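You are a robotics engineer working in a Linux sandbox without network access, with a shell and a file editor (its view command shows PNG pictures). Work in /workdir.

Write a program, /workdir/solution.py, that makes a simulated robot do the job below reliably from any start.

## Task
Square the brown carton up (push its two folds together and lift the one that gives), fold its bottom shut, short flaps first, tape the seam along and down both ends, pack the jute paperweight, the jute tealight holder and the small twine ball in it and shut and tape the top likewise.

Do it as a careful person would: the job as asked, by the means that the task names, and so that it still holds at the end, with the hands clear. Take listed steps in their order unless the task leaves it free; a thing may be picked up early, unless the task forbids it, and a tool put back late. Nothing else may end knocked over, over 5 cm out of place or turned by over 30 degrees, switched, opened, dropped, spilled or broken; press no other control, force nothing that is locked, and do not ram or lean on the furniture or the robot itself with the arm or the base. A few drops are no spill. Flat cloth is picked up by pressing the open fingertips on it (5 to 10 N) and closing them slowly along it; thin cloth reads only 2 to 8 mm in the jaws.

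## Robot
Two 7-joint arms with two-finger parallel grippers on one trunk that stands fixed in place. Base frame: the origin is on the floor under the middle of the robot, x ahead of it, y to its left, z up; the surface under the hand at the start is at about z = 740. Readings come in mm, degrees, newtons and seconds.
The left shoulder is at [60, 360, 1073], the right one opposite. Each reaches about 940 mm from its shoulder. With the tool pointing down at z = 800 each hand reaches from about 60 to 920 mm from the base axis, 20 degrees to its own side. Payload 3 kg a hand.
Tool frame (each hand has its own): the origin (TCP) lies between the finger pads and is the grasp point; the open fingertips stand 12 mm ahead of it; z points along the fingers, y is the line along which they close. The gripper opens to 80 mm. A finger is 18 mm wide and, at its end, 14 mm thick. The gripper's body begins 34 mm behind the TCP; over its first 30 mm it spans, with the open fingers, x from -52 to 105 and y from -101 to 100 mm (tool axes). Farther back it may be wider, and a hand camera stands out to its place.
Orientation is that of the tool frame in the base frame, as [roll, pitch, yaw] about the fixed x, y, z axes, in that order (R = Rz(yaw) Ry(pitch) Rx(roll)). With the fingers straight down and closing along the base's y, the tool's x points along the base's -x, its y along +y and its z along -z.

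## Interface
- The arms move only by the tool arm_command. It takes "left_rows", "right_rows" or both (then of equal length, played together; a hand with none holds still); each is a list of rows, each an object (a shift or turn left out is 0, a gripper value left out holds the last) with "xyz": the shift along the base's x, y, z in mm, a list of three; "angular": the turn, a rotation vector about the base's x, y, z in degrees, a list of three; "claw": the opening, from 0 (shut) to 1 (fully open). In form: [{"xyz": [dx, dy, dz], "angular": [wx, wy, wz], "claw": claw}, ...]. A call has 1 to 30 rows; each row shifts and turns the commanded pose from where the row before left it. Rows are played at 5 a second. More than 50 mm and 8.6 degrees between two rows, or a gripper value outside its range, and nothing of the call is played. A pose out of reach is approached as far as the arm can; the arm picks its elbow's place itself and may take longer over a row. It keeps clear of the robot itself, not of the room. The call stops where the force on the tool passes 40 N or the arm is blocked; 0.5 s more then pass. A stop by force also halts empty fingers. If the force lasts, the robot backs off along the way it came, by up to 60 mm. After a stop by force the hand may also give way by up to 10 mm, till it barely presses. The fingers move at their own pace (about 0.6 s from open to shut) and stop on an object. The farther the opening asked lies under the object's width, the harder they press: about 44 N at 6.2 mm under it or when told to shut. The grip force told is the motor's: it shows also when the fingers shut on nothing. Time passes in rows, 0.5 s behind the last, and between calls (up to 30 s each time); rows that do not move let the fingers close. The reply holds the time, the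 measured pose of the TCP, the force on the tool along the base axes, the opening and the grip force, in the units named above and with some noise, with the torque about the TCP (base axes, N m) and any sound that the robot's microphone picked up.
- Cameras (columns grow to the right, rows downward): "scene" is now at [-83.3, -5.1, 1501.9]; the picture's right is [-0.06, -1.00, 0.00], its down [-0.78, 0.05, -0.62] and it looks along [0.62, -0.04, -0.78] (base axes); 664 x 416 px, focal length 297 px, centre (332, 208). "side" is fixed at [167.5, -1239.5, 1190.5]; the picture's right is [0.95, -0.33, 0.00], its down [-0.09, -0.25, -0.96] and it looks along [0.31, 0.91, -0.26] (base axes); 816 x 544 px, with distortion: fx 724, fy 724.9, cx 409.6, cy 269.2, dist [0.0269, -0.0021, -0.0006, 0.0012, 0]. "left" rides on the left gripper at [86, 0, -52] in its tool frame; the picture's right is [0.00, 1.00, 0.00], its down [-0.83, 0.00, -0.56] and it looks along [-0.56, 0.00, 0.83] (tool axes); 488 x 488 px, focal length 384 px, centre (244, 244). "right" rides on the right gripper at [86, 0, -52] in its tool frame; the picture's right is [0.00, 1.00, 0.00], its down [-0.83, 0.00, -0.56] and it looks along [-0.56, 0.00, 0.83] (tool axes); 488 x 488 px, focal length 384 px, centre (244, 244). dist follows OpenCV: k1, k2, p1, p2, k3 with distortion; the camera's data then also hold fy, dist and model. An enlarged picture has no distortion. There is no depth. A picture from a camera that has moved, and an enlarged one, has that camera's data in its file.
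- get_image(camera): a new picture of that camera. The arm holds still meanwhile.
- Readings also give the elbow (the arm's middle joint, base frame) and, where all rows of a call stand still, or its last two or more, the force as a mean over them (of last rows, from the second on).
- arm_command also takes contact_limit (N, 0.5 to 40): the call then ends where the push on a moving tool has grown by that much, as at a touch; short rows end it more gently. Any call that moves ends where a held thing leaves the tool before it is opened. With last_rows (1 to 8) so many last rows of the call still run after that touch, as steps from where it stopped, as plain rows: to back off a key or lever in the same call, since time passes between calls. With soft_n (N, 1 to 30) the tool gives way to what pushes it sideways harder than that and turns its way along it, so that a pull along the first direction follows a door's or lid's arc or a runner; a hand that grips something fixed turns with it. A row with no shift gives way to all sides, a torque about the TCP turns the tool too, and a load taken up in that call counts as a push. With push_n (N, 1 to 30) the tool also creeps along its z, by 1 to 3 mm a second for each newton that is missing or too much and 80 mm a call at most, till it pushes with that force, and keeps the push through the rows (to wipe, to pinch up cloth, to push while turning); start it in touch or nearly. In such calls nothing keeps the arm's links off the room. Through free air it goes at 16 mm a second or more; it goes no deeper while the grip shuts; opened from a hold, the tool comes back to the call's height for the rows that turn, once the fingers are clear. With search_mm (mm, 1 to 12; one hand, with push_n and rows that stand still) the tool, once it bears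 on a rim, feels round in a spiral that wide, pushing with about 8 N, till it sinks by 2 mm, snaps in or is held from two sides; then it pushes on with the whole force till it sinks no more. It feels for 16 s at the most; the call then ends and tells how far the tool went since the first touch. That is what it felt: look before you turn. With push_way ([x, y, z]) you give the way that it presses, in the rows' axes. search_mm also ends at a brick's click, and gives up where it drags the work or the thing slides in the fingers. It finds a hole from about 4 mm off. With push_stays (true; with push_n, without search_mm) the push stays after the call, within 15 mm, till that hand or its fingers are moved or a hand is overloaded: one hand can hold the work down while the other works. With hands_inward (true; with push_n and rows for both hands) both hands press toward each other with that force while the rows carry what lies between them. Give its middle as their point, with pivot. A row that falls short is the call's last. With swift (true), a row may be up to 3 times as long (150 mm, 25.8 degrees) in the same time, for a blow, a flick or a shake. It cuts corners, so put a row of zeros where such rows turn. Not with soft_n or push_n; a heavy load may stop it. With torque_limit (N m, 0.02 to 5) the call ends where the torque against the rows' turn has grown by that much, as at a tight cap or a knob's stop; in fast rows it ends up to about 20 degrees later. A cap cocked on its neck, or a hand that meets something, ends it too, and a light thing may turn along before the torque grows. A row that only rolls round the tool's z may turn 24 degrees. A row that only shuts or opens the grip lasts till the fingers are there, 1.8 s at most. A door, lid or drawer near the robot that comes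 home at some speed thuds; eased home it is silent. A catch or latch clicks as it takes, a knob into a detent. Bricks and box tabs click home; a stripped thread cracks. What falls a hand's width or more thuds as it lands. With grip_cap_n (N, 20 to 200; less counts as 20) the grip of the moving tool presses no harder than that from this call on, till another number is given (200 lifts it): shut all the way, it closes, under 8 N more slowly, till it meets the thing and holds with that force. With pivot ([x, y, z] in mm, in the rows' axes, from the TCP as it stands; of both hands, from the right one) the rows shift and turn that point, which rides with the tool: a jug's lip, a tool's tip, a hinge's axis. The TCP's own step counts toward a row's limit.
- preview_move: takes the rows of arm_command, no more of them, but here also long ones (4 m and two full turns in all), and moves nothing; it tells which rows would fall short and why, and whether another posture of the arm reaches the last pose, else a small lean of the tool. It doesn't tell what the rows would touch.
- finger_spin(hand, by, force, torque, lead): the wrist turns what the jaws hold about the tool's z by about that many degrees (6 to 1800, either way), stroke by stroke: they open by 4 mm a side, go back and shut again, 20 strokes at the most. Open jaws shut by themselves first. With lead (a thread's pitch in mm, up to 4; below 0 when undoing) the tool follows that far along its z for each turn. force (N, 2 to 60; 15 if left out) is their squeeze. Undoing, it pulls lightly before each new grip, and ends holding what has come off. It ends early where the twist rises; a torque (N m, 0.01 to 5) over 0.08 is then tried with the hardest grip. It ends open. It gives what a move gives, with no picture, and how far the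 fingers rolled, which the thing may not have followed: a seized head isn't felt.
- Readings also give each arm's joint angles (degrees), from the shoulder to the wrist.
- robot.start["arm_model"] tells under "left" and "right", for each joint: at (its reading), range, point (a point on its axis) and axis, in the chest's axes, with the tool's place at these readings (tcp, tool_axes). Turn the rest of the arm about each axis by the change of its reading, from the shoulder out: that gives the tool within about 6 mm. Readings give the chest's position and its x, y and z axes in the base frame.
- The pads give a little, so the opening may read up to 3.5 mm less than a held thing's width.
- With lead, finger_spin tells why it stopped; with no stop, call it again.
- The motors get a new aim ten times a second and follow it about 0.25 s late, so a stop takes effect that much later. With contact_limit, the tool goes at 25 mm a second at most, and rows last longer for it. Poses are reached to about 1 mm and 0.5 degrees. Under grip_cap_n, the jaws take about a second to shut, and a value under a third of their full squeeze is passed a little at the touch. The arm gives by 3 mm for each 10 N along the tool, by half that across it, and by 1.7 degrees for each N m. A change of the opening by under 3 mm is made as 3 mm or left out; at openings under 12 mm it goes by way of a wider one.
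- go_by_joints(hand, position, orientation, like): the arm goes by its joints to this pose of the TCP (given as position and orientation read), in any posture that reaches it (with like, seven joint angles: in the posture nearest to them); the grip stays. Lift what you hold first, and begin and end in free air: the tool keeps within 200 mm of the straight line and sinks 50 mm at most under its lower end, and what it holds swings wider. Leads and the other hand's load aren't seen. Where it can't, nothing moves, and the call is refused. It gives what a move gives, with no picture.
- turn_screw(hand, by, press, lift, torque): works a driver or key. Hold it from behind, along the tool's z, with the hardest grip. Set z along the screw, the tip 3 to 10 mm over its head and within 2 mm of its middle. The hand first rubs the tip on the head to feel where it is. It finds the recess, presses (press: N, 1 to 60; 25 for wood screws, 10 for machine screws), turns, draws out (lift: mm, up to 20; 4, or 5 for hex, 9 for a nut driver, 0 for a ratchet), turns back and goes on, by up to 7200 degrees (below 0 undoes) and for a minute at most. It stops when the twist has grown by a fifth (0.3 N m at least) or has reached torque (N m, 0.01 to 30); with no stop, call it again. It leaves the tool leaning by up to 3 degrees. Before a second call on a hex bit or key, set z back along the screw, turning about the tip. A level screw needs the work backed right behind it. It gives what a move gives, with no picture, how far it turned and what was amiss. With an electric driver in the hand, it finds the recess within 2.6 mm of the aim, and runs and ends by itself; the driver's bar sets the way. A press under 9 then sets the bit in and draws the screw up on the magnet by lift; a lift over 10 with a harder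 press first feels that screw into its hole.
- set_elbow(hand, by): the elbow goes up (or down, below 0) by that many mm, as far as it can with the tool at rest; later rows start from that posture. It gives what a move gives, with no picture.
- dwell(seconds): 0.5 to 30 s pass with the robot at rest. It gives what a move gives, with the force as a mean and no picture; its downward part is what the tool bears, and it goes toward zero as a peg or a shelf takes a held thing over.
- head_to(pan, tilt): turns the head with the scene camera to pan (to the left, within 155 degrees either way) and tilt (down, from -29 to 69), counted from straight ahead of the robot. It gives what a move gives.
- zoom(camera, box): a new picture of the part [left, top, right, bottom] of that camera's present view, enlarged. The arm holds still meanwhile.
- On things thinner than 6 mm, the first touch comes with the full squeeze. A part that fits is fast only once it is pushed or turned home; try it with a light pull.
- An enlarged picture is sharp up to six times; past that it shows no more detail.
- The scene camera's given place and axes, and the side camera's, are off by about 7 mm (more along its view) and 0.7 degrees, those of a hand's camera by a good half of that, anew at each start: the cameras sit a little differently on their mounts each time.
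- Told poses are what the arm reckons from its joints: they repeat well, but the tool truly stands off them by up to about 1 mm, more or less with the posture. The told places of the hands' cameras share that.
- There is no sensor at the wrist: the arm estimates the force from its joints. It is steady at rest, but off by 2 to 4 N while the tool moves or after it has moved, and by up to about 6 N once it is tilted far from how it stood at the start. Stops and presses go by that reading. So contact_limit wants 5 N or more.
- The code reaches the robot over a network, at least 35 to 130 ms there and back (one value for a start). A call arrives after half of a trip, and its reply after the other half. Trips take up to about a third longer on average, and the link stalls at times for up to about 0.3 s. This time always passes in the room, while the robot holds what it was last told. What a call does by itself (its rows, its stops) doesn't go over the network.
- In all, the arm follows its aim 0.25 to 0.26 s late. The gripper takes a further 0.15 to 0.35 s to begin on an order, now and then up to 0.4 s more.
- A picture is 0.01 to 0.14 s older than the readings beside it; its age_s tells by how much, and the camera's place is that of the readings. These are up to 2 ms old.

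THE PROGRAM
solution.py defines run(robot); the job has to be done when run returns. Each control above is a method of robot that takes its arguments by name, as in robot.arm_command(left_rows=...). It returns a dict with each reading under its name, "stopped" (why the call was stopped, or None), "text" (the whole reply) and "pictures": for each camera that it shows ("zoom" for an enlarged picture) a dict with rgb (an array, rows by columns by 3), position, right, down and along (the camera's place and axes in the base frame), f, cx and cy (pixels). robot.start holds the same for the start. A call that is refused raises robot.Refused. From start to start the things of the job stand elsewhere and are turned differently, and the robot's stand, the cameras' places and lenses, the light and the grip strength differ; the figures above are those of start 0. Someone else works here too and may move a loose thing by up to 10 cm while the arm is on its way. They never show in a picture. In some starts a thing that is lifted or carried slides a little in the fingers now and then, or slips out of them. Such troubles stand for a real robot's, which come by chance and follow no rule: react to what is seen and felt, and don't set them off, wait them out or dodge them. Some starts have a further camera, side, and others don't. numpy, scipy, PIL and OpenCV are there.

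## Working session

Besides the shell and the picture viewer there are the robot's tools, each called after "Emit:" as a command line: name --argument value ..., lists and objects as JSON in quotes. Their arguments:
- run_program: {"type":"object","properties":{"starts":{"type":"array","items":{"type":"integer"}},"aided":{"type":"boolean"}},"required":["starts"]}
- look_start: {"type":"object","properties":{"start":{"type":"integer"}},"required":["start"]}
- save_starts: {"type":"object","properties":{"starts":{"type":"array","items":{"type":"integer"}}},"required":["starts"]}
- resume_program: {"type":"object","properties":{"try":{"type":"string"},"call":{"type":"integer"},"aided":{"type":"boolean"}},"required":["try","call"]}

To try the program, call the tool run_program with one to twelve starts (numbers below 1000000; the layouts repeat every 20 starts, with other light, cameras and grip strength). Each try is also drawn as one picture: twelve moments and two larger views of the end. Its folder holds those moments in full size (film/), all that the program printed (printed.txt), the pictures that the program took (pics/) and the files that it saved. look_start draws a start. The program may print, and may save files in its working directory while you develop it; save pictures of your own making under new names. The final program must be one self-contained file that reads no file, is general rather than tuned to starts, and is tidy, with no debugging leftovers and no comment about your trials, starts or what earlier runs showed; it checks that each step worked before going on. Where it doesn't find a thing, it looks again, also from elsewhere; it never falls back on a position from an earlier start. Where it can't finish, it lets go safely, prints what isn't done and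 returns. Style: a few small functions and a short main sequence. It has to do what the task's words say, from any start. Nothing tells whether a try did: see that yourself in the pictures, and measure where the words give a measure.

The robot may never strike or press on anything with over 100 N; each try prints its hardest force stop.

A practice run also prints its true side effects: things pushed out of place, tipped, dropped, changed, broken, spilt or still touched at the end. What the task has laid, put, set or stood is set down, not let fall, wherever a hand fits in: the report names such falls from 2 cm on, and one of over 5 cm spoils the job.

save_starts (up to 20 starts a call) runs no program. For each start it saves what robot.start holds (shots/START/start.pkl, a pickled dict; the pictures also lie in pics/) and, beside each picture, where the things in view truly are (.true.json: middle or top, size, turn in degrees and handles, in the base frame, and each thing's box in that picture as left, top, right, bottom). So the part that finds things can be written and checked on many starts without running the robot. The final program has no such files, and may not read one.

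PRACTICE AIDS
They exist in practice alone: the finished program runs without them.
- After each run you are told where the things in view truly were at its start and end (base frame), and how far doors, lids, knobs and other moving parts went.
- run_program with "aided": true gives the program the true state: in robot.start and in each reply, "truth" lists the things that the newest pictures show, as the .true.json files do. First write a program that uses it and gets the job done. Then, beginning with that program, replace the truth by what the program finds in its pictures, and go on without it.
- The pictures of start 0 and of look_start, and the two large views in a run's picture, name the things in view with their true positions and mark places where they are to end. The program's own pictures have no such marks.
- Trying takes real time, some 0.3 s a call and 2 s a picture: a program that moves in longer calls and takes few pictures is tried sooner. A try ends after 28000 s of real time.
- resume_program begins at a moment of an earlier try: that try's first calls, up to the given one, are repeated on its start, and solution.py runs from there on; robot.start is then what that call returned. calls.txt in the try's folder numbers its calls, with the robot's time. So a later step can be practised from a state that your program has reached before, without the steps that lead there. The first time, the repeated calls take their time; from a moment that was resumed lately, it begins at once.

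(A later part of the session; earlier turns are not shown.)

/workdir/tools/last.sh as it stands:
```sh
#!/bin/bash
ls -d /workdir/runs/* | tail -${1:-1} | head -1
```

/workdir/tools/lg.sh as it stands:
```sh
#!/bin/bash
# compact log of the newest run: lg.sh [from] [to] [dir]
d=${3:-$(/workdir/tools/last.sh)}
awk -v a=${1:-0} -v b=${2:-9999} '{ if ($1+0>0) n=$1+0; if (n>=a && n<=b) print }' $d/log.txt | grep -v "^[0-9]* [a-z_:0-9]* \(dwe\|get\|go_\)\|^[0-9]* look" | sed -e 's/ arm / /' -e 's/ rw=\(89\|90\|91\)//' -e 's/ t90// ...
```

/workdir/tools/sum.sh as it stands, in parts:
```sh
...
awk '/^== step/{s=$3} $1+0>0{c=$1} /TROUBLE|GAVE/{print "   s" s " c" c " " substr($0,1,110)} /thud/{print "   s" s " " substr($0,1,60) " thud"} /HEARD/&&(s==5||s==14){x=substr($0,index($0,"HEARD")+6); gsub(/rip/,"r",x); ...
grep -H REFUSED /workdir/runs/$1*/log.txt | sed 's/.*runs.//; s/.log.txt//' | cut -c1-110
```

Emit:
run_program --starts '[116,107,122,113,105,100]' --aided true

```text
start 116: the program ran to its end; ended at 1885 s after 1269 calls; force stops 2, the hardest at 45 N; side effects: none; picture: runs/090_start116/film.png
truly, at the start (base frame, mm): jute paperweight middle [619.0, 150.0, 765.0], turned 123.0 degrees; brown carton inside top [363.0, -162.0, 828.0], turned -78.0 degrees; jute tealight holder middle [703.0, 204.0, 769.0], turned 123.0 degrees; small twine ball middle [535.0, 96.0, 770.0], turned 123.0 degrees; project board middle [619.0, 150.0, 744.0], turned 123.0 degrees; brown carton back top flap middle [533.0, -301.0, 752.0], turned to 0.0 degrees (shut 90.0, open 0.0); brown carton right top flap middle [537.0, -336.0, 745.0], turned to -0.0 degrees (shut 90.0, open 0.0); brown carton back wall middle [442.0, -320.0, 752.0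], turned to 178.0 degrees (shut 90.0, open 0.0); brown carton front top flap middle [499.0, -134.0, 742.0], turned to 0.0 degrees (shut 90.0, open 0.0); carton leaflet middle [784.0, -266.0, 873.0], turned -105.0 degrees; brown carton left top flap middle [488.0, -101.0, 749.0], turned to 0.0 degrees (shut 90.0, open 0.0); brown carton right wall middle [449.0, -354.0, 745.0], turned to 2.0 degrees (shut 90.0, open 0.0); brown carton left wall middle [400.0, -119.0, 749.0], turned to 2.0 degrees (shut 90.0, open 0.0); brown carton back bottom flap middle [350.0, -339.0, 752.0], turned to 0.0 degrees (shut 90.0, open 0.0); brown carton right bottom flap middle [361.0, -372.0, 745.0], turned to -0.0 degrees (shut 90.0, open 0.0); brown carton front bottom flap middle [315.0, -172.0, 742.0], turned to 0.0 degrees (shut 90.0, open 0.0)
truly, at the end (base frame, mm): brown carton middle [486.0, -158.0, 792.0], turned -95.0 degrees; jute paperweight middle [394.0, 0.0, 756.0], turned 176.0 degrees; brown carton inside top [400.0, -150.0, 748.0], turned -95.0 degrees; jute tealight holder middle [374.0, 19.0, 792.0], turned 47.0 degrees; small twine ball middle [397.0, 19.0, 833.0], turned 47.0 degrees; red tape gun middle [455.0, -587.0, 769.0], turned -7.0 degrees; brown carton right top flap middle [388.0, -273.0, 882.0], turned to -0.2 degrees (shut 90.0, open 0.0); lining kit tray middle [610.0, 658.0, 758.0], turned -90.0 degrees; brown carton right wall middle [388.0, -272.0, 792.0], turned to 88.9 degrees (shut 90.0, open 0.0)
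truly, parts that move: brown carton back top flap turns from 90 (shut) to 0 (open) degrees: 0 at the start, 0 to 1.5 on the way, 0.5 at the end; brown carton right top flap turns from 90 (shut) to 0 (open) degrees: -0 at the start, -0.2 to -0 on the way, -0.2 at the end; brown carton back wall turns from 90 (shut) to 0 (open) degrees: 178 at the start, 51.4 to 178 on the way, 91.1 at the end; brown carton front top flap turns from 90 (shut) to 0 (open) degrees: 0 at the start, 0 to 1.9 on the way, 1.3 at the end; brown carton left top flap turns from 90 (shut) to 0 (open) degrees: 0 at the start, -0.6 to 0 on the way, -0.6 at the end; brown carton right wall turns from 90 (shut) to 0 (open) degrees: 2 at the start, 2 to 128.6 on the way, 88.9 at the end; brown carton left wall turns from 90 (shut) to 0 (open) degrees: 2 at the start, 2 to 128.6 on the way, 88.9 at the end; brown carton back bottom flap turns from 90 (shut) to 0 (open) degrees: 0 at the start, 0 to 90.3 on the way, 90.2 at the end
Trouble: the jute paperweight was not found.
Trouble: the jute paperweight was not found.
Trouble: the jute paperweight could not be made out.
Trouble: the jute paperweight was not found.
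Trouble: the jute paperweight was not found.
GAVE UP 8
Trouble: the arm was stopped (stopped in row 1 (left hand): the force on the tool passed its limit at 40 N (the readings are from after the stop); the commanded pose is now the measured one).
Trouble: the jute tealight holder was not found.
Trouble: the jute tealight holder was not found.
Trouble: the jute tealight holder was not found.
Trouble: the jute tealight holder was not found.
Trouble: the jute tealight holder was not found.
Trouble: the jute tealight holder was not found.
Trouble: the jute tealight holder was not found.
Trouble: the jute tealight holder was not found.
Trouble: the jute tealight holder was not found.
GAVE UP 10
Trouble: the arm was stopped (stopped in row 30 (left hand): the force on the tool passed its limit at 45 N (the readings are from after the stop); the commanded pose is now the measured one).
Trouble: the small twine ball could not be made out.
Trouble: the small twine ball could not be made out.
Trouble: the small twine ball could not be made out.
Trouble: the small twine ball could not be made out.
Trouble: the small twine ball could not be made out.
Trouble: the small twine ball could not be made out.
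Trouble: the small twine ball could not be made out.
Trouble: the small twine ball could not be made out.
Trouble: the small twine ball could not be made out.
GAVE UP 12

start 107: the program ran to its end; ended at 1500 s after 949 calls; force stops 5, the hardest at 56 N; side effects: none; picture: runs/090_start107/film.png
truly, at the start (base frame, mm): brown carton middle [470.0, -140.0, 742.0], turned -90.0 degrees; jute paperweight middle [566.0, 148.0, 765.0], turned 98.0 degrees; brown carton inside top [425.0, -140.0, 828.0], turned -90.0 degrees; jute tealight holder middle [665.0, 162.0, 769.0], turned 98.0 degrees; small twine ball middle [467.0, 134.0, 770.0], turned 98.0 degrees; brown carton back top flap middle [564.0, -310.0, 752.0], turned to 0.0 degrees (shut 90.0, open 0.0); brown carton right top flap middle [560.0, -345.0, 745.0], turned to -0.0 degrees (shut 90.0, open 0.0); brown carton back wall middle [470.0, -310.0, 752.0], turned to 178.0 degrees (shut 90.0, open 0.0); carton leaflet middle [765.0, -195.0, 873.0], turned -90.0 degrees; brown carton right wall middle [470.0, -345.0, 745.0], turned to 2.0 degrees (shut 90.0, open 0.0); red tape gun middle [500.0, -530.0, 769.0], turned 0.0 degrees; brown carton front top flap middle [564.0, -140.0, 742.0], turned to 0.0 degrees (shut 90.0, open 0.0); brown carton back bottom flap middle [376.0, -310.0, 752.0], turned to 0.0 degrees (shut 90.0, open 0.0); brown carton right bottom flap middle [380.0, -345.0, 745.0], turned to -0.0 degrees (shut 90.0, open 0.0); project board middle [566.0, 148.0, 744.0], turned 98.0 degrees; brown carton left top flap middle [560.0, -105.0, 749.0], turned to 0.0 degrees (shut 90.0, open 0.0)
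truly, at the end (base frame, mm): brown carton middle [474.0, -178.0, 792.0], turned -87.0 degrees; jute paperweight middle [433.0, 14.0, 756.0], turned 91.0 degrees; brown carton inside top [388.0, -183.0, 748.0], turned -87.0 degrees; jute tealight holder middle [341.0, 21.0, 760.0], turned 31.0 degrees; small twine ball middle [383.0, -13.0, 765.0], turned -45.0 degrees; brown carton right top flap middle [395.0, -308.0, 882.0], turned to -0.5 degrees (shut 90.0, open 0.0); red tape gun middle [503.0, -532.0, 769.0], turned 0.0 degrees; brown carton right wall middle [395.0, -307.0, 792.0], turned to 87.8 degrees (shut 90.0, open 0.0); lining kit tray middle [610.0, 708.0, 758.0], turned -90.0 degrees
truly, parts that move: brown carton back top flap turns from 90 (shut) to 0 (open) degrees: 0 at the start, 0 to 1.5 on the way, 0.4 at the end; brown carton right top flap turns from 90 (shut) to 0 (open) degrees: -0 at the start, -0.5 to -0 on the way, -0.5 at the end; brown carton back wall turns from 90 (shut) to 0 (open) degrees: 178 at the start, 50.2 to 178 on the way, 92.2 at the end; brown carton right wall turns from 90 (shut) to 0 (open) degrees: 2 at the start, 2 to 129.8 on the way, 87.8 at the end; brown carton front top flap turns from 90 (shut) to 0 (open) degrees: 0 at the start, 0 to 1.6 on the way, 0.7 at the end; brown carton back bottom flap turns from 90 (shut) to 0 (open) degrees: 0 at the start, 0 to 90.3 on the way, 90.2 at the end; brown carton right bottom flap turns from 90 (shut) to 0 (open) degrees: -0 at the start, -0.2 to 124.6 on the way, 89.9 at the end; brown carton left top flap turns from 90 (shut) to 0 (open) degrees: 0 at the start, 0 to 24.1 on the way, 24 at the end
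Trouble: the jute paperweight could not be made out.
Trouble: the jute paperweight could not be made out.
Trouble: the jute paperweight could not be made out.
Trouble: the jute paperweight could not be made out.
Trouble: the jute paperweight could not be made out.
GAVE UP 8
Trouble: the jute tealight holder was not found.
Trouble: the jute tealight holder was not found.
Trouble: the jute tealight holder was not found.
Trouble: the jute tealight holder was not found.
Trouble: the jute tealight holder was not found.
GAVE UP 10
Trouble: the arm was stopped (stopped in row 3 (left hand): the force on the tool passed its limit at 42 N (the readings are from after the stop); the commanded pose is now the measured one).
Trouble: the arm was stopped (stopped in row 9 (left hand): the force on the tool passed its limit at 42 N (the readings are from after the stop); the commanded pose is now the measured one).
Trouble: the arm was stopped (stopped in row 14 (left hand): the force on the tool passed its limit at 45 N (the readings are from after the stop); the commanded pose is now the measured one).
Trouble: the arm was stopped (stopped in row 17 (left hand): the force on the tool passed its limit at 47 N (the readings are from after the stop); the commanded pose is now the measured one).
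Trouble: the arm was stopped (stopped in row 20 (left hand): the force on the tool passed its limit at 56 N (the readings are from after the stop); the commanded pose is now the measured one).
Trouble: the hand met something beside the small twine ball.
Trouble: the hand met something beside the small twine ball.
Trouble: the hand met something beside the small twine ball.
Trouble: the hand met something beside the small twine ball.
Trouble: the hand met something beside the small twine ball.
GAVE UP 12

start 122: the program ran to its end; ended at 1527 s after 939 calls; force stops 5, the hardest at 54 N; side effects: none; picture: runs/090_start122/film.png
truly, at the start (base frame, mm): brown carton middle [409.0, -45.0, 742.0], turned -104.0 degrees; jute paperweight middle [472.0, 290.0, 765.0], turned -45.0 degrees; brown carton inside top [366.0, -34.0, 828.0], turned -104.0 degrees; jute tealight holder middle [401.0, 219.0, 769.0], turned -45.0 degrees; small twine ball middle [542.0, 361.0, 770.0], turned -45.0 degrees; carton leaflet middle [683.0, -96.0, 873.0], turned -89.0 degrees; brown carton left top flap middle [505.0, -33.0, 749.0], turned to 0.0 degrees (shut 90.0, open 0.0); brown carton front top flap middle [500.0, -68.0, 742.0], turned to 0.0 degrees (shut 90.0, open 0.0); project board middle [472.0, 290.0, 744.0], turned -45.0 degrees; brown carton left wall middle [418.0, -11.0, 749.0], turned to 2.0 degrees (shut 90.0, open 0.0); brown carton back top flap middle [459.0, -233.0, 752.0], turned to 0.0 degrees (shut 90.0, open 0.0); brown carton back wall middle [368.0, -210.0, 752.0], turned to 178.0 degrees (shut 90.0, open 0.0); brown carton left bottom flap middle [331.0, 11.0, 749.0], turned to 0.0 degrees (shut 90.0, open 0.0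); brown carton front bottom flap middle [318.0, -22.0, 742.0], turned to 0.0 degrees (shut 90.0, open 0.0); brown carton back bottom flap middle [277.0, -187.0, 752.0], turned to 0.0 degrees (shut 90.0, open 0.0); red tape gun middle [478.0, -407.0, 769.0], turned -7.0 degrees
truly, at the end (base frame, mm): brown carton middle [472.0, -181.0, 792.0], turned -88.0 degrees; jute paperweight middle [416.0, 12.0, 756.0], turned 1.0 degrees; brown carton inside top [385.0, -184.0, 748.0], turned -88.0 degrees; jute tealight holder middle [400.0, 128.0, 766.0], turned -43.0 degrees; small twine ball middle [392.0, 19.0, 793.0], turned -132.0 degrees; brown carton right top flap middle [389.0, -309.0, 882.0], turned to -0.5 degrees (shut 90.0, open 0.0); red tape gun middle [479.0, -407.0, 769.0], turned -7.0 degrees; brown carton right wall middle [389.0, -308.0, 792.0], turned to 88.4 degrees (shut 90.0, open 0.0)
truly, parts that move: brown carton left top flap turns from 90 (shut) to 0 (open) degrees: 0 at the start, 0 to 22 on the way, 21.9 at the end; brown carton front top flap turns from 90 (shut) to 0 (open) degrees: 0 at the start, 0 to 2.2 on the way, 1.3 at the end; brown carton left wall turns from 90 (shut) to 0 (open) degrees: 2 at the start, 2 to 129.2 on the way, 88.4 at the end; brown carton back top flap turns from 90 (shut) to 0 (open) degrees: 0 at the start, 0 to 1.2 on the way, 0.7 at the end; brown carton back wall turns from 90 (shut) to 0 (open) degrees: 178 at the start, 50.8 to 178 on the way, 91.6 at the end; brown carton left bottom flap turns from 90 (shut) to 0 (open) degrees: 0 at the start, -3.6 to 122.9 on the way, 89.9 at the end; brown carton front bottom flap turns from 90 (shut) to 0 (open) degrees: 0 at the start, -1.5 to 90.3 on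 the way, 90.2 at the end; brown carton back bottom flap turns from 90 (shut) to 0 (open) degrees: 0 at the start, -0.3 to 90.3 on the way, 90.2 at the end
Trouble: the hand met something beside the jute paperweight.
Trouble: the left hand fell short.
Trouble: the left hand fell short.
Trouble: the left hand fell short.
Trouble: the left hand fell short.
GAVE UP 8
Trouble: the jute tealight holder was not found.
Trouble: the jute tealight holder was not found.
Trouble: the jute tealight holder was not found.
Trouble: the jute tealight holder was not found.
Trouble: the jute tealight holder was not found.
Trouble: the jute tealight holder was not found.
Trouble: the jute tealight holder was not found.
Trouble: the jute tealight holder was not found.
Trouble: the jute tealight holder was not found.
Trouble: the jute tealight holder was not found.
GAVE UP 10
Trouble: the arm was stopped (stopped in row 2 (left hand): the force on the tool passed its limit at 41 N (the readings are from after the stop); the commanded pose is now the measured one).
Trouble: the arm was stopped (stopped in row 9 (left hand): the force on the tool passed its limit at 43 N (the readings are from after the stop); the commanded pose is now the measured one).
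Trouble: the arm was stopped (stopped in row 16 (left hand): the force on the tool passed its limit at 54 N (the readings are from after the stop); the commanded pose is now the measured one).
Trouble: the arm was stopped (stopped in row 19 (left hand): the force on the tool passed its limit at 43 N (the readings are from after the stop); the commanded pose is now the measured one).
Trouble: the arm was stopped (stopped in row 19 (left hand): the force on the tool passed its limit at 43 N (the readings are from after the stop); the commanded pose is now the measured one).
Trouble: the hand met something beside the small twine ball.
Trouble: the hand met something beside the small twine ball.
Trouble: the hand met something beside the small twine ball.
Trouble: the hand met something beside the small twine ball.
Trouble: the hand met something beside the small twine ball.
GAVE UP 12

start 113: the program ran to its end; ended at 1451 s after 1065 calls; force stops 4, the hardest at 45 N; side effects: none; picture: runs/090_start113/film.png
truly, at the start (base frame, mm): jute paperweight middle [645.0, 162.0, 765.0], turned 138.0 degrees; brown carton inside top [478.0, -185.0, 828.0], turned -85.0 degrees; jute tealight holder middle [712.0, 236.0, 769.0], turned 138.0 degrees; small twine ball middle [577.0, 87.0, 770.0], turned 138.0 degrees; brown carton back wall middle [537.0, -351.0, 752.0], turned to 178.0 degrees (shut 90.0, open 0.0); brown carton back bottom flap middle [444.0, -359.0, 752.0], turned to 0.0 degrees (shut 90.0, open 0.0); brown carton right wall middle [540.0, -386.0, 745.0], turned to 2.0 degrees (shut 90.0, open 0.0); project board middle [645.0, 162.0, 744.0], turned 138.0 degrees; brown carton right bottom flap middle [451.0, -393.0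, 745.0], turned to -0.0 degrees (shut 90.0, open 0.0); brown carton back top flap middle [631.0, -342.0, 752.0], turned to 0.0 degrees (shut 90.0, open 0.0); brown carton right top flap middle [630.0, -378.0, 745.0], turned to -0.0 degrees (shut 90.0, open 0.0); brown carton front bottom flap middle [429.0, -189.0, 742.0], turned to 0.0 degrees (shut 90.0, open 0.0); brown carton left wall middle [520.0, -146.0, 749.0], turned to 2.0 degrees (shut 90.0, open 0.0); brown carton left bottom flap middle [430.0, -154.0, 749.0], turned to 0.0 degrees (shut 90.0, open 0.0); brown carton front top flap middle [616.0, -173.0, 742.0], turned to 0.0 degrees (shut 90.0, open 0.0); brown carton left top flap middle [609.0, -139.0, 749.0], turned to 0.0 degrees (shut 90.0, open 0.0)
truly, at the end (base frame, mm): brown carton middle [447.0, -485.0, 742.0], turned -102.0 degrees; jute paperweight middle [645.0, 162.0, 765.0], turned 138.0 degrees; brown carton inside top [403.0, -476.0, 828.0], turned -102.0 degrees; jute tealight holder middle [712.0, 236.0, 769.0], turned 138.0 degrees; small twine ball middle [577.0, 87.0, 770.0], turned 138.0 degrees; brown carton back bottom flap middle [354.0, -468.0, 915.0], turned to 0.5 degrees (shut 90.0, open 0.0); brown carton back wall middle [446.0, -487.0, 915.0], turned to 90.7 degrees (shut 90.0, open 0.0); brown carton right bottom flap middle [334.0, -587.0, 828.0], turned to -0.0 degrees (shut 90.0, open 0.0); brown carton right wall middle [422.0, -605.0, 829.0], turned to 89.3 degrees (shut 90.0, open 0.0); brown carton back top flap middle [538.0, -506.0, 915.0], turned to 1.1 degrees (shut 90.0, open 0.0); brown carton right top flap middle [510.0, -622.0, 828.0], turned to 2.0 degrees (shut 90.0, open 0.0); brown carton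 left bottom flap middle [383.0, -348.0, 829.0], turned to 0.0 degrees (shut 90.0, open 0.0); brown carton front bottom flap middle [355.0, -466.0, 742.0], turned to 0.5 degrees (shut 90.0, open 0.0); brown carton left wall middle [471.0, -367.0, 829.0], turned to 89.3 degrees (shut 90.0, open 0.0); brown carton left top flap middle [559.0, -385.0, 829.0], turned to 0.1 degrees (shut 90.0, open 0.0); brown carton front top flap middle [538.0, -504.0, 742.0], turned to 0.4 degrees (shut 90.0, open 0.0)
truly, parts that move: brown carton back wall turns from 90 (shut) to 0 (open) degrees: 178 at the start, 51.4 to 178 on the way, 90.7 at the end; brown carton back bottom flap turns from 90 (shut) to 0 (open) degrees: 0 at the start, 0 to 0.5 on the way, 0.5 at the end; brown carton right wall turns from 90 (shut) to 0 (open) degrees: 2 at the start, 2 to 128.6 on the way, 89.3 at the end; brown carton right bottom flap turns from 90 (shut) to 0 (open) degrees: -0 at the start, -0 to -0 on the way, -0 at the end; brown carton back top flap turns from 90 (shut) to 0 (open) degrees: 0 at the start, 0 to 1.1 on the way, 1.1 at the end; brown carton right top flap turns from 90 (shut) to 0 (open) degrees: -0 at the start, -0 to 2.1 on the way, 2 at the end; brown carton front bottom flap turns from 90 (shut) to 0 (open) degrees: 0 at the start, 0 to 1 on the way, 0.5 at the end; brown carton left wall turns from 90 (shut) to 0 (open) degrees: 2 at the start, 2 to 128.6 on the way, 89.3 at the end
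Trouble: the arm was stopped (stopped in row 3 (right hand): the force on the tool passed its limit at 44 N (the readings are from after the stop); the commanded pose is now the measured one).
Trouble: the arm was stopped (stopped in row 6 (right hand): the force on the tool passed its limit at 45 N (the readings are from after the stop); the commanded pose is now the measured one).
Trouble: the left hand fell short.
Trouble: the left hand fell short.
Trouble: the left hand fell short.
Trouble: the left hand fell short.
Trouble: the left hand fell short.
GAVE UP 2
Trouble: the open carton was not found.
Trouble: the open carton was not found.
Trouble: the open carton was not found.
Trouble: the open carton was not found.
Trouble: the open carton was not found.
Trouble: the open carton was not found.
Trouble: the open carton was not found.
Trouble: the open carton was not found.
Trouble: the open carton was not found.
Trouble: the open carton was not found.
GAVE UP 8
Trouble: the open carton was not found.
Trouble: the open carton was not found.
Trouble: the open carton was not found.
Trouble: the open carton was not found.
Trouble: the open carton was not found.
Trouble: the open carton was not found.
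Trouble: the open carton was not found.
Trouble: the open carton was not found.
Trouble: the open carton was not found.
Trouble: the open carton was not found.
GAVE UP 10
Trouble: the open carton was not found.
Trouble: the open carton was not found.
Trouble: the open carton was not found.
Trouble: the open carton was not found.
Trouble: the open carton was not found.
Trouble: the open carton was not found.
Trouble: the open carton was not found.
Trouble: the open carton was not found.
Trouble: the open carton was not found.
Trouble: the open carton was not found.
GAVE UP 12

start 105: the program ran to its end; ended at 1864 s after 1174 calls; force stops 2, the hardest at 56 N; side effects: none; picture: runs/090_start105/film.png
truly, at the start (base frame, mm): brown carton middle [637.0, -209.0, 742.0], turned -89.0 degrees; jute paperweight middle [703.0, 113.0, 765.0], turned -158.0 degrees; brown carton inside top [592.0, -210.0, 828.0], turned -89.0 degrees; jute tealight holder middle [666.0, 206.0, 769.0], turned -158.0 degrees; small twine ball middle [741.0, 21.0, 770.0], turned -158.0 degrees; brown carton back bottom flap middle [546.0, -381.0, 752.0], turned to 0.0 degrees (shut 90.0, open 0.0); brown carton front bottom flap middle [543.0, -211.0, 742.0], turned to 0.0 degrees (shut 90.0, open 0.0); brown carton back wall middle [639.0, -379.0, 752.0], turned to 178.0 degrees (shut 90.0, open 0.0); brown carton left bottom flap middle [546.0, -176.0, 749.0], turned to 0.0 degrees (shut 90.0, open 0.0); project board middle [703.0, 113.0, 744.0], turned -158.0 degrees; brown carton left wall middle [636.0, -174.0, 749.0], turned to 2.0 degrees (shut 90.0, open 0.0); brown carton back top flap middle [733.0, -378.0, 752.0], turned to 0.0 degrees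 (shut 90.0, open 0.0); brown carton front top flap middle [730.0, -208.0, 742.0], turned to 0.0 degrees (shut 90.0, open 0.0); brown carton left top flap middle [726.0, -173.0, 749.0], turned to 0.0 degrees (shut 90.0, open 0.0)
truly, at the end (base frame, mm): brown carton middle [659.0, -172.0, 792.0], turned -88.0 degrees; jute paperweight middle [586.0, 29.0, 756.0], turned 180.0 degrees; brown carton inside top [573.0, -176.0, 748.0], turned -88.0 degrees; jute tealight holder middle [610.0, 31.0, 792.0], turned 133.0 degrees; small twine ball middle [640.0, -23.0, 766.0], turned 140.0 degrees; brown carton right top flap middle [578.0, -300.0, 882.0], turned to 0.3 degrees (shut 90.0, open 0.0)
truly, parts that move: brown carton back bottom flap turns from 90 (shut) to 0 (open) degrees: 0 at the start, -1.5 to 90.3 on the way, 90.2 at the end; brown carton front bottom flap turns from 90 (shut) to 0 (open) degrees: 0 at the start, 0 to 90.3 on the way, 90.2 at the end; brown carton back wall turns from 90 (shut) to 0 (open) degrees: 178 at the start, 48.2 to 178 on the way, 92.2 at the end; brown carton left bottom flap turns from 90 (shut) to 0 (open) degrees: 0 at the start, -3.5 to 124 on the way, 89.9 at the end; brown carton left wall turns from 90 (shut) to 0 (open) degrees: 2 at the start, 2 to 131.8 on the way, 87.8 at the end; brown carton back top flap turns from 90 (shut) to 0 (open) degrees: 0 at the start, -0.4 to 1.3 on the way, 1.1 at the end; brown carton front top flap turns from 90 (shut) to 0 (open) degrees: 0 at the start, 0 to 2.1 on the way, 1 at the end; brown carton left top flap turns from 90 (shut) to 0 (open) degrees: 0 at the start, 0 to 1.5 on the way, 1.4 at the end
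Trouble: the jute paperweight could not be made out.
Trouble: the jute paperweight could not be made out.
Trouble: the jute paperweight could not be made out.
Trouble: the jute paperweight could not be made out.
Trouble: the jute paperweight could not be made out.
GAVE UP 8
Trouble: the arm was stopped (stopped in row 30 (left hand): the force on the tool passed its limit at 40 N (the readings are from after the stop); the commanded pose is now the measured one).
Trouble: the arm was stopped (stopped in row 18 (left hand): the force on the tool passed its limit at 56 N (the readings are from after the stop); the commanded pose is now the measured one).
Trouble: the jute tealight holder could not be made out.
Trouble: the jute tealight holder could not be made out.
Trouble: the jute tealight holder could not be made out.
Trouble: the jute tealight holder could not be made out.
Trouble: the jute tealight holder could not be made out.
Trouble: the jute tealight holder could not be made out.
Trouble: the jute tealight holder could not be made out.
Trouble: the jute tealight holder could not be made out.
GAVE UP 10
Trouble: the hand met something beside the small twine ball.
Trouble: the hand met something beside the small twine ball.
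Trouble: the hand met something beside the small twine ball.
Trouble: the hand met something beside the small twine ball.
Trouble: the hand met something beside the small twine ball.
GAVE UP 12

start 100: the program ran to its end; ended at 1453 s after 872 calls; force stops 2, the hardest at 43 N; side effects: none; picture: runs/090_start100/film.png
truly, at the start (base frame, mm): jute paperweight middle [496.0, 182.0, 765.0], turned 20.0 degrees; brown carton inside top [503.0, -156.0, 828.0], turned -83.0 degrees; jute tealight holder middle [530.0, 88.0, 769.0], turned 20.0 degrees; small twine ball middle [462.0, 276.0, 770.0], turned 20.0 degrees; project board middle [496.0, 182.0, 744.0], turned 20.0 degrees; brown carton back bottom flap middle [474.0, -331.0, 752.0], turned to 0.0 degrees (shut 90.0, open 0.0); brown carton back wall middle [567.0, -319.0, 752.0], turned to 178.0 degrees (shut 90.0, open 0.0); brown carton front bottom flap middle [454.0, -162.0, 742.0], turned to 0.0 degrees (shut 90.0, open 0.0); brown carton left bottom flap middle [454.0, -127.0, 749.0], turned to 0.0 degrees (shut 90.0, open 0.0); brown carton left wall middle [543.0, -116.0, 749.0], turned to 2.0 degrees (shut 90.0, open 0.0); brown carton right bottom flap middle [482.0, -365.0, 745.0], turned to -0.0 degrees (shut 90.0, open 0.0); brown carton right wall middle [572.0, -355.0, 745.0], turned to 2.0 degrees (shut 90.0, open 0.0); brown carton back top flap middle [661.0, -308.0, 752.0], turned to 0.0 degrees (shut 90.0, open 0.0); brown carton front top flap middle [640.0, -140.0, 742.0], turned to 0.0 degrees (shut 90.0, open 0.0); brown carton left top flap middle [632.0, -105.0, 749.0], turned to 0.0 degrees (shut 90.0, open 0.0); brown carton right top flap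 middle [661.0, -344.0, 745.0], turned to -0.0 degrees (shut 90.0, open 0.0)
truly, at the end (base frame, mm): brown carton middle [471.0, -168.0, 792.0], turned -90.0 degrees; jute paperweight middle [441.0, 61.0, 763.0], turned -17.0 degrees; brown carton inside top [384.0, -168.0, 748.0], turned -90.0 degrees; jute tealight holder middle [431.0, 4.0, 760.0], turned -72.0 degrees; small twine ball middle [376.0, -16.0, 761.0], turned -48.0 degrees; red tape gun middle [484.0, -568.0, 769.0], turned -1.0 degrees; brown carton right top flap middle [384.0, -293.0, 882.0], turned to -0.0 degrees (shut 90.0, open 0.0); brown carton right wall middle [384.0, -293.0, 792.0], turned to 87.8 degrees (shut 90.0, open 0.0); lining kit tray middle [610.0, 708.0, 758.0], turned -90.0 degrees
truly, parts that move: brown carton back bottom flap turns from 90 (shut) to 0 (open) degrees: 0 at the start, 0 to 90.3 on the way, 90.2 at the end; brown carton back wall turns from 90 (shut) to 0 (open) degrees: 178 at the start, 49.3 to 178 on the way, 92.2 at the end; brown carton front bottom flap turns from 90 (shut) to 0 (open) degrees: 0 at the start, -2.1 to 90.3 on the way, 90.2 at the end; brown carton left bottom flap turns from 90 (shut) to 0 (open) degrees: 0 at the start, -3.5 to 128.4 on the way, 90 at the end; brown carton left wall turns from 90 (shut) to 0 (open) degrees: 2 at the start, 2 to 130.7 on the way, 87.8 at the end; brown carton right bottom flap turns from 90 (shut) to 0 (open) degrees: -0 at the start, -0 to 123 on the way, 90 at the end; brown carton right wall turns from 90 (shut) to 0 (open) degrees: 2 at the start, 2 to 130.7 on the way, 87.8 at the end; brown carton back top flap turns from 90 (shut) to 0 (open) degrees: 0 at the start, -0.2 to 0.9 on the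 way, 0.7 at the end
Trouble: the left hand fell short.
Trouble: the left hand fell short.
Trouble: the left hand fell short.
Trouble: the left hand fell short.
Trouble: the left hand fell short.
GAVE UP 8
Trouble: the arm was stopped (stopped in row 30 (left hand): the force on the tool passed its limit at 42 N (the readings are from after the stop); the commanded pose is now the measured one).
Trouble: the jute tealight holder was not found.
Trouble: the jute tealight holder was not found.
Trouble: the jute tealight holder was not found.
Trouble: the jute tealight holder was not found.
Trouble: the jute tealight holder was not found.
Trouble: the jute tealight holder was not found.
Trouble: the jute tealight holder was not found.
Trouble: the jute tealight holder was not found.
Trouble: the jute tealight holder was not found.
GAVE UP 10
Trouble: the hand met something beside the small twine ball.
Trouble: the hand met something beside the small twine ball.
Trouble: the hand met something beside the small twine ball.
Trouble: the hand met something beside the small twine ball.
Trouble: the hand met something beside the small twine ball.
GAVE UP 12
```

```bash
cd /workdir; tools/lg.sh 52 190 runs/090_start113 | grep -v "let_go\|slant" | cut -c1-175 | sed -n '1,75p'
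```

```text
   offsets [0.3 3.6 1.9] [1.9 1.1 4.2] work [ 452.2 -201.3] flat [ 457.2 -264.5]
== step 1 at call 52
   fit flat carton 0.62 [ 521. -180.  740.  -86.    2.] err [-0.5  2.  -0.2 -0.6  0. ]
56 slide_clear:576 L[514 -90 1011] F[0 1 1] w60.0 R[530 -288 1012] F[0 0 0] w60.0 | C[523 -181 742] y-85 t0
57 slide_clear:577 L[514 -90 812] F[-1 -1 1] w60.0 R[530 -288 813] F[-1 0 0] w60.0 
58 slide_clear:578 L[514 -90 772] F[0 2 1] w60.0 R[530 -288 773] F[-1 1 0] w60.0 
60 slide_clear:581 L[514 -89 769] F[0 1 2] w60.0 
61 slide_clear:581 L[514 -90 765] F[-1 0 1] w60.0 
62 slide_clear:581 L[514 -90 762] F[0 0 -1] w60.0 
63 slide_clear:581 L[514 -89 761] F[-2 1 4] w60.3 
64 slide_clear:581 L[514 -89 761] F[-3 2 6] w60.3 
   pressed 13.9 g 0.5 T [-8  0  6]
65 slide_clear:581 R[530 -288 770] F[-1 1 -1] w60.0 
66 slide_clear:581 R[530 -288 767] F[-1 0 1] w60.0 
67 slide_clear:581 R[530 -288 766] F[-2 1 4] w60.0 | C[523 -182 742] y-85 t0
68 slide_clear:581 R[530 -288 766] F[-2 0 8] w60.3 
   pressed 9.5 g 0.5 T [ 8 19 -5]
69 slide_clear:583 L[460 -89 761] F[2 1 5] w59.7 R[458 -288 766] F[4 -1 7] w59.2 | C[473 -181 742] y-87 t0
70 slide_clear:584 L[457 -88 818] F[-1 1 -1] w60.0 R[457 -288 823] F[-1 0 -2] w60.0 
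71 slide_clear:585 L[458 -89 1079] F[-1 0 0] w60.0 
73 slide_clear:585 L[351 600 1080] F[-2 0 -1] w60.0 
74 slide_clear:586 R[456 -288 1063] F[-1 1 -2] w60.0 
   fit flat carton 0.64 [ 471. -179.  740.  -87.    2.] err [-2.2  0.7 -0.1  0.   0. ]
78 slide_clear:576 L[467 -90 1013] F[0 2 0] w60.0 R[477 -289 1012] F[0 1 -1] w60.0 
79 slide_clear:577 L[468 -89 813] F[-1 0 -1] w60.0 R[477 -290 813] F[0 0 0] w60.0 
80 slide_clear:578 L[468 -90 773] F[0 0 0] w60.0 R[477 -290 773] F[-1 1 0] w60.0 
82 slide_clear:581 L[468 -90 770] F[-2 0 0] w60.0 
83 slide_clear:581 L[468 -90 768] F[-1 1 1] w60.0 
84 slide_clear:581 L[468 -90 765] F[-2 2 0] w60.0 
85 slide_clear:581 L[468 -90 762] F[-1 2 1] w60.0 
86 slide_clear:581 L[468 -90 761] F[-2 2 5] w59.7 
87 slide_clear:581 L[468 -90 761] F[-3 3 7] w59.7 
   pressed 14.9 g 0.0 T [ -2 -22  13]
88 slide_clear:581 R[477 -290 770] F[-1 1 0] w60.0 
89 slide_clear:581 R[477 -290 768] F[-1 0 0] w60.0 
90 slide_clear:581 R[477 -290 766] F[-1 0 0] w60.0 
91 slide_clear:581 R[477 -290 766] F[-3 -1 8] w59.7 
   pressed 10.5 g 0.1 T [22  6 -5]
92 slide_clear:583 L[460 -90 761] F[2 2 5] w59.4 R[459 -290 766] F[3 -1 6] w59.2 | C[463 -181 742] y-89 t0
93 slide_clear:584 L[458 -90 818] F[0 -1 0] w60.0 R[457 -290 823] F[0 1 -2] w60.0 | C[462 -181 742] y-89 t0
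94 slide_clear:585 L[458 -90 1080] F[-1 1 0] w60.0 
96 slide_clear:585 L[349 601 1079] F[0 0 0] w60.0 
97 slide_clear:586 R[457 -290 1063] F[-2 1 -1] w60.0 
   fit flat carton 0.63 [ 461. -179.  740.  -89.    2.] err [-1.1  2.  -0.2 -0.5  0. ]
101 crack_open:600 L[456 -41 993] F[-1 1 0] w64.1 R[468 -484 994] F[-1 1 0] w64.1 
102 crack_open:601 L[456 -42 823] F[0 1 1] w64.1 R[469 -484 823] F[-1 1 0] w64.1 
104 crack_open:603 L[458 -44 754] F[0 0 1] w64.1 R[467 -485 754] F[-1 0 0] w64.1 
105 squeeze:597 L[459 -51 753] F[-1 12 5] w64.1 R[466 -478 758] F[1 -12 -2] w64.1 | C[464 -179 742] y-89 t0
106 squeeze:597 L[460 -51 753] F[-2 19 6] w64.1 R[467 -477 761] F[-1 -18 -1] w64.1 | rw=3 C[464 -179 742] y-89 t0
107 squeeze:597 L[460 -50 753] F[-2 22 7] w64.1 R[467 -477 764] F[-1 -21 -2] w64.1 | rw=4 C[464 -178 742] y-89 t0
108 squeeze:597 L[460 -51 754] F[-2 26 8] w64.1 R[467 -477 768] F[-3 -25 -1] w64.1 | rw=5 C[465 -179 742] y-89 t0
109 squeeze:597 L[461 -51 753] F[-2 31 10] w64.1 R[467 -477 771] F[0 -30 0] w64.1 | rw=6 C[465 -179 742] y-89 t0
110 squeeze:597 L[461 -51 753] F[-2 32 10] w64.1 R[467 -476 774] F[0 -29 1] w64.1 | rw=8 C[465 -179 742] y-89 t0
111 squeeze:597 L[460 -53 753] F[-1 21 6] w64.1 R[467 -473 804] F[0 -15 1] w64.1 | rw=17 C[464 -181 742] y-89 t0
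112 follow_folds:613 L[458 -57 753] F[0 22 0] w64.1 R[468 -477 808] F[-1 -17 2] w64.1 | rw=18 C[462 -186 743] y-89 t0
113 follow_folds:613 L[458 -66 760] F[-1 22 -1] w64.1 R[468 -478 830] F[-1 -19 5] w63.8 | rw=29 C[462 -196 747] y-89 t2
114 follow_folds:613 L[459 -86 780] F[-1 24 1] w64.1 R[468 -482 856] F[-2 -17 8] w64.1 | rw=44 C[462 -216 757] y-89 t7
115 follow_folds:613 L[460 -115 814] F[-1 25 5] w64.1 R[468 -490 871] F[0 -14 10] w64.1 | rw=61 C[464 -242 775] y-89 t16
116 follow_folds:613 L[458 -138 835] F[1 8 0] w64.1 R[468 -476 889] F[-2 -10 10] w64.1 | rw=79 C[463 -254 792] y-89 t25
117 follow_folds:613 L[460 -153 855] F[-1 15 6] w64.1 R[467 -458 902] F[-1 -6 5] w64.1 | rw=93 C[464 -262 803] y-89 t31
118 follow_folds:613 L[460 -165 871] F[1 6 2] w64.1 R[467 -431 914] F[-1 -8 9] w64.1 | rw=108 C[464 -268 811] y-89 t36
119 follow_folds:613 L[460 -176 887] F[0 6 1] w64.1 R[467 -395 921] F[-1 -6 16] w64.1 | rw=125 C[464 -275 820] y-89 t41
120 square_up:637 L[514 -184 886] F[-2 5 2] w64.1 R[458 -395 922] F[2 -4 13] w64.1 | rw=126 C[488 -280 820] y-105 t41
122 follow_folds:613 L[521 -163 857] F[2 10 6] w64.1 R[457 -398 922] F[-6 -6 31] w64.1 | rw=117 C[491 -270 807] y-105 t33
123 follow_folds:613 L[525 -156 846] F[0 3 1] w64.1 R[458 -400 922] F[-2 -2 5] w64.1 | rw=112 C[493 -269 799] y-105 t29 STOP stopped in row 4 (right hand): the force on the to
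124 follow_folds:615 L[526 -147 835] F[0 3 1] w64.1 R[458 -405 923] F[-3 -1 6] w64.1 | rw=106 C[494 -267 787] y-105 t22 STOP stopped in row 3 (right hand): the force on the to
TROUBLE the was stopped (stopped in row 3 (right hand): the force on the tool passed its limit at 44 N (the readings are from after the stop); the commanded pose is now the me
   fit opened carton 0.62 [ 484. -285.  743. -106.   76.] err [-2.   3.   3.   0.2  0.4]
   fit opened carton 0.60 [ 483. -285.  745. -106.   75.] err [-2.7  2.9  5.  -0.2 -0.2]
143 square_up:633 L[524 -146 815] F[-1 1 1] w64.1 R[430 -467 964] F[-1 0 0] w64.1 
144 square_up:633 L[524 -146 761] F[-2 0 0] w64.1 R[431 -467 908] F[-1 0 0] w64.1 
145 follow_folds:613 L[514 -181 853] F[0 0 0] w64.1 R[428 -477 898] F[0 1 -2] w64.1 | rw=75 C[486 -288 742] y-106 t0
146 follow_folds:613 L[512 -189 871] F[0 2 0] w64.1 R[436 -451 909] F[-2 -3 -2] w64.1 | rw=75 C[482 -302 754] y-106 t6
147 follow_folds:613 L[521 -183 882] F[0 3 -1] w64.1 R[441 -439 917] F[-2 -2 -1] w64.1 | rw=73 C[484 -298 763] y-106 t10 STOP stopped in row 8 (right hand): the force on the t
148 follow_folds:615 L[524 -181 886] F[1 2 1] w64.1 R[443 -435 920] F[-1 -3 0] w64.1 | rw=72 C[486 -294 765] y-106 t11 STOP stopped in row 6 (right hand): the force on the too
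```

```bash
cd /workdir && for d in runs/07[3-9]_* runs/08[0-8]_* runs/090*; do [ -f $d/log.txt ] && grep -H "follow_folds.*STOP\|square_up.*STOP\|squeeze.*STOP" $d/log.txt; done | sed 's/runs.//; s/.log.txt//; s/stopped in //; s/the force on the tool passed its limit at//; s/ arm / /' | cut -c1-200
```

```text
073_start45:90 follow_folds:591 L[575 -117 776] F[0 1 0] w64.0 R[582 -507 846] F[-1 0 0] w64.0 | rw=44 C[577 -248 759] y-89 t4 STOP row 8 (right hand):  40 N (the reading
074_start29:112 follow_folds:602 L[467 -63 775] F[-1 3 -2] w64.0 R[476 -459 847] F[1 -1 -1] w64.0 | rw=43 STOP row 8 (right hand):  40 N (the reading
074_start31:91 follow_folds:602 L[426 0 770] F[0 5 -1] w64.0 R[414 -404 843] F[0 -4 1] w64.0 | C[423 -131 754] y-92 t4 STOP row 6 (right hand):  40 N (the reading
078_start61:92 follow_folds:603 L[393 13 779] F[-1 3 0] w63.9 R[405 -382 850] F[2 -3 0] w63.9 | rw=44 C[398 -118 758] y-88 t6 STOP row 8 (right hand):  40 N (the reading
078_start66:113 follow_folds:603 L[371 -108 781] F[-2 1 -3] w64.0 R[386 -499 853] F[1 -1 -1] w64.0 | rw=46 C[380 -239 760] y-88 t6 STOP row 8 (right hand):  40 N (the reading
078_start70:113 follow_folds:603 L[522 -115 775] F[-1 4 -1] w64.0 R[528 -512 848] F[0 -2 0] w64.0 | C[526 -246 757] y-89 t4 STOP row 8 (right hand):  40 N (the reading
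083_start85:91 follow_folds:613 L[570 -109 772] F[-1 3 -1] w64.0 R[573 -510 847] F[-2 0 0] w64.0 | rw=40 C[573 -240 754] y-90 t5 STOP row 7 (right hand):  40 N (the reading
083_start91:91 follow_folds:613 L[427 -6 775] F[2 3 -1] w64.2 R[416 -404 847] F[0 -3 -1] w63.8 | C[424 -136 758] y-92 t4 STOP row 8 (right hand):  40 N (the reading
083_start94:91 follow_folds:613 L[466 8 777] F[1 2 -1] w64.0 R[457 -387 848] F[1 -1 -3] w64.0 | C[465 -123 757] y-91 t5 STOP row 8 (right hand):  40 N (the reading
088_start101:91 follow_folds:613 L[392 15 775] F[-1 3 -1] w64.0 R[395 -380 846] F[0 -2 -1] w64.0 | rw=43 C[396 -115 754] y-90 t5 STOP row 8 (right hand):  40 N (the reading
088_start92:91 follow_folds:613 L[397 -39 778] F[-1 1 -1] w64.2 R[409 -432 849] F[0 -4 0] w64.2 | C[403 -171 756] y-89 t6 STOP row 8 (right hand):  40 N (the reading
090_start113:123 follow_folds:613 L[525 -156 846] F[0 3 1] w64.1 R[458 -400 922] F[-2 -2 5] w64.1 | rw=112 C[493 -269 799] y-105 t29 STOP row 4 (right hand):  43 N (the reading
090_start113:124 follow_folds:615 L[526 -147 835] F[0 3 1] w64.1 R[458 -405 923] F[-3 -1 6] w64.1 | rw=106 C[494 -267 787] y-105 t22 STOP row 3 (right hand):  44 N (the reading
090_start113:147 follow_folds:613 L[521 -183 882] F[0 3 -1] w64.1 R[441 -439 917] F[-2 -2 -1] w64.1 | rw=73 C[484 -298 763] y-106 t10 STOP row 8 (right hand):  45 N (the reading
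090_start113:148 follow_folds:615 L[524 -181 886] F[1 2 1] w64.1 R[443 -435 920] F[-1 -3 0] w64.1 | rw=72 C[486 -294 765] y-106 t11 STOP row 6 (right hand):  45 N (the reading
```

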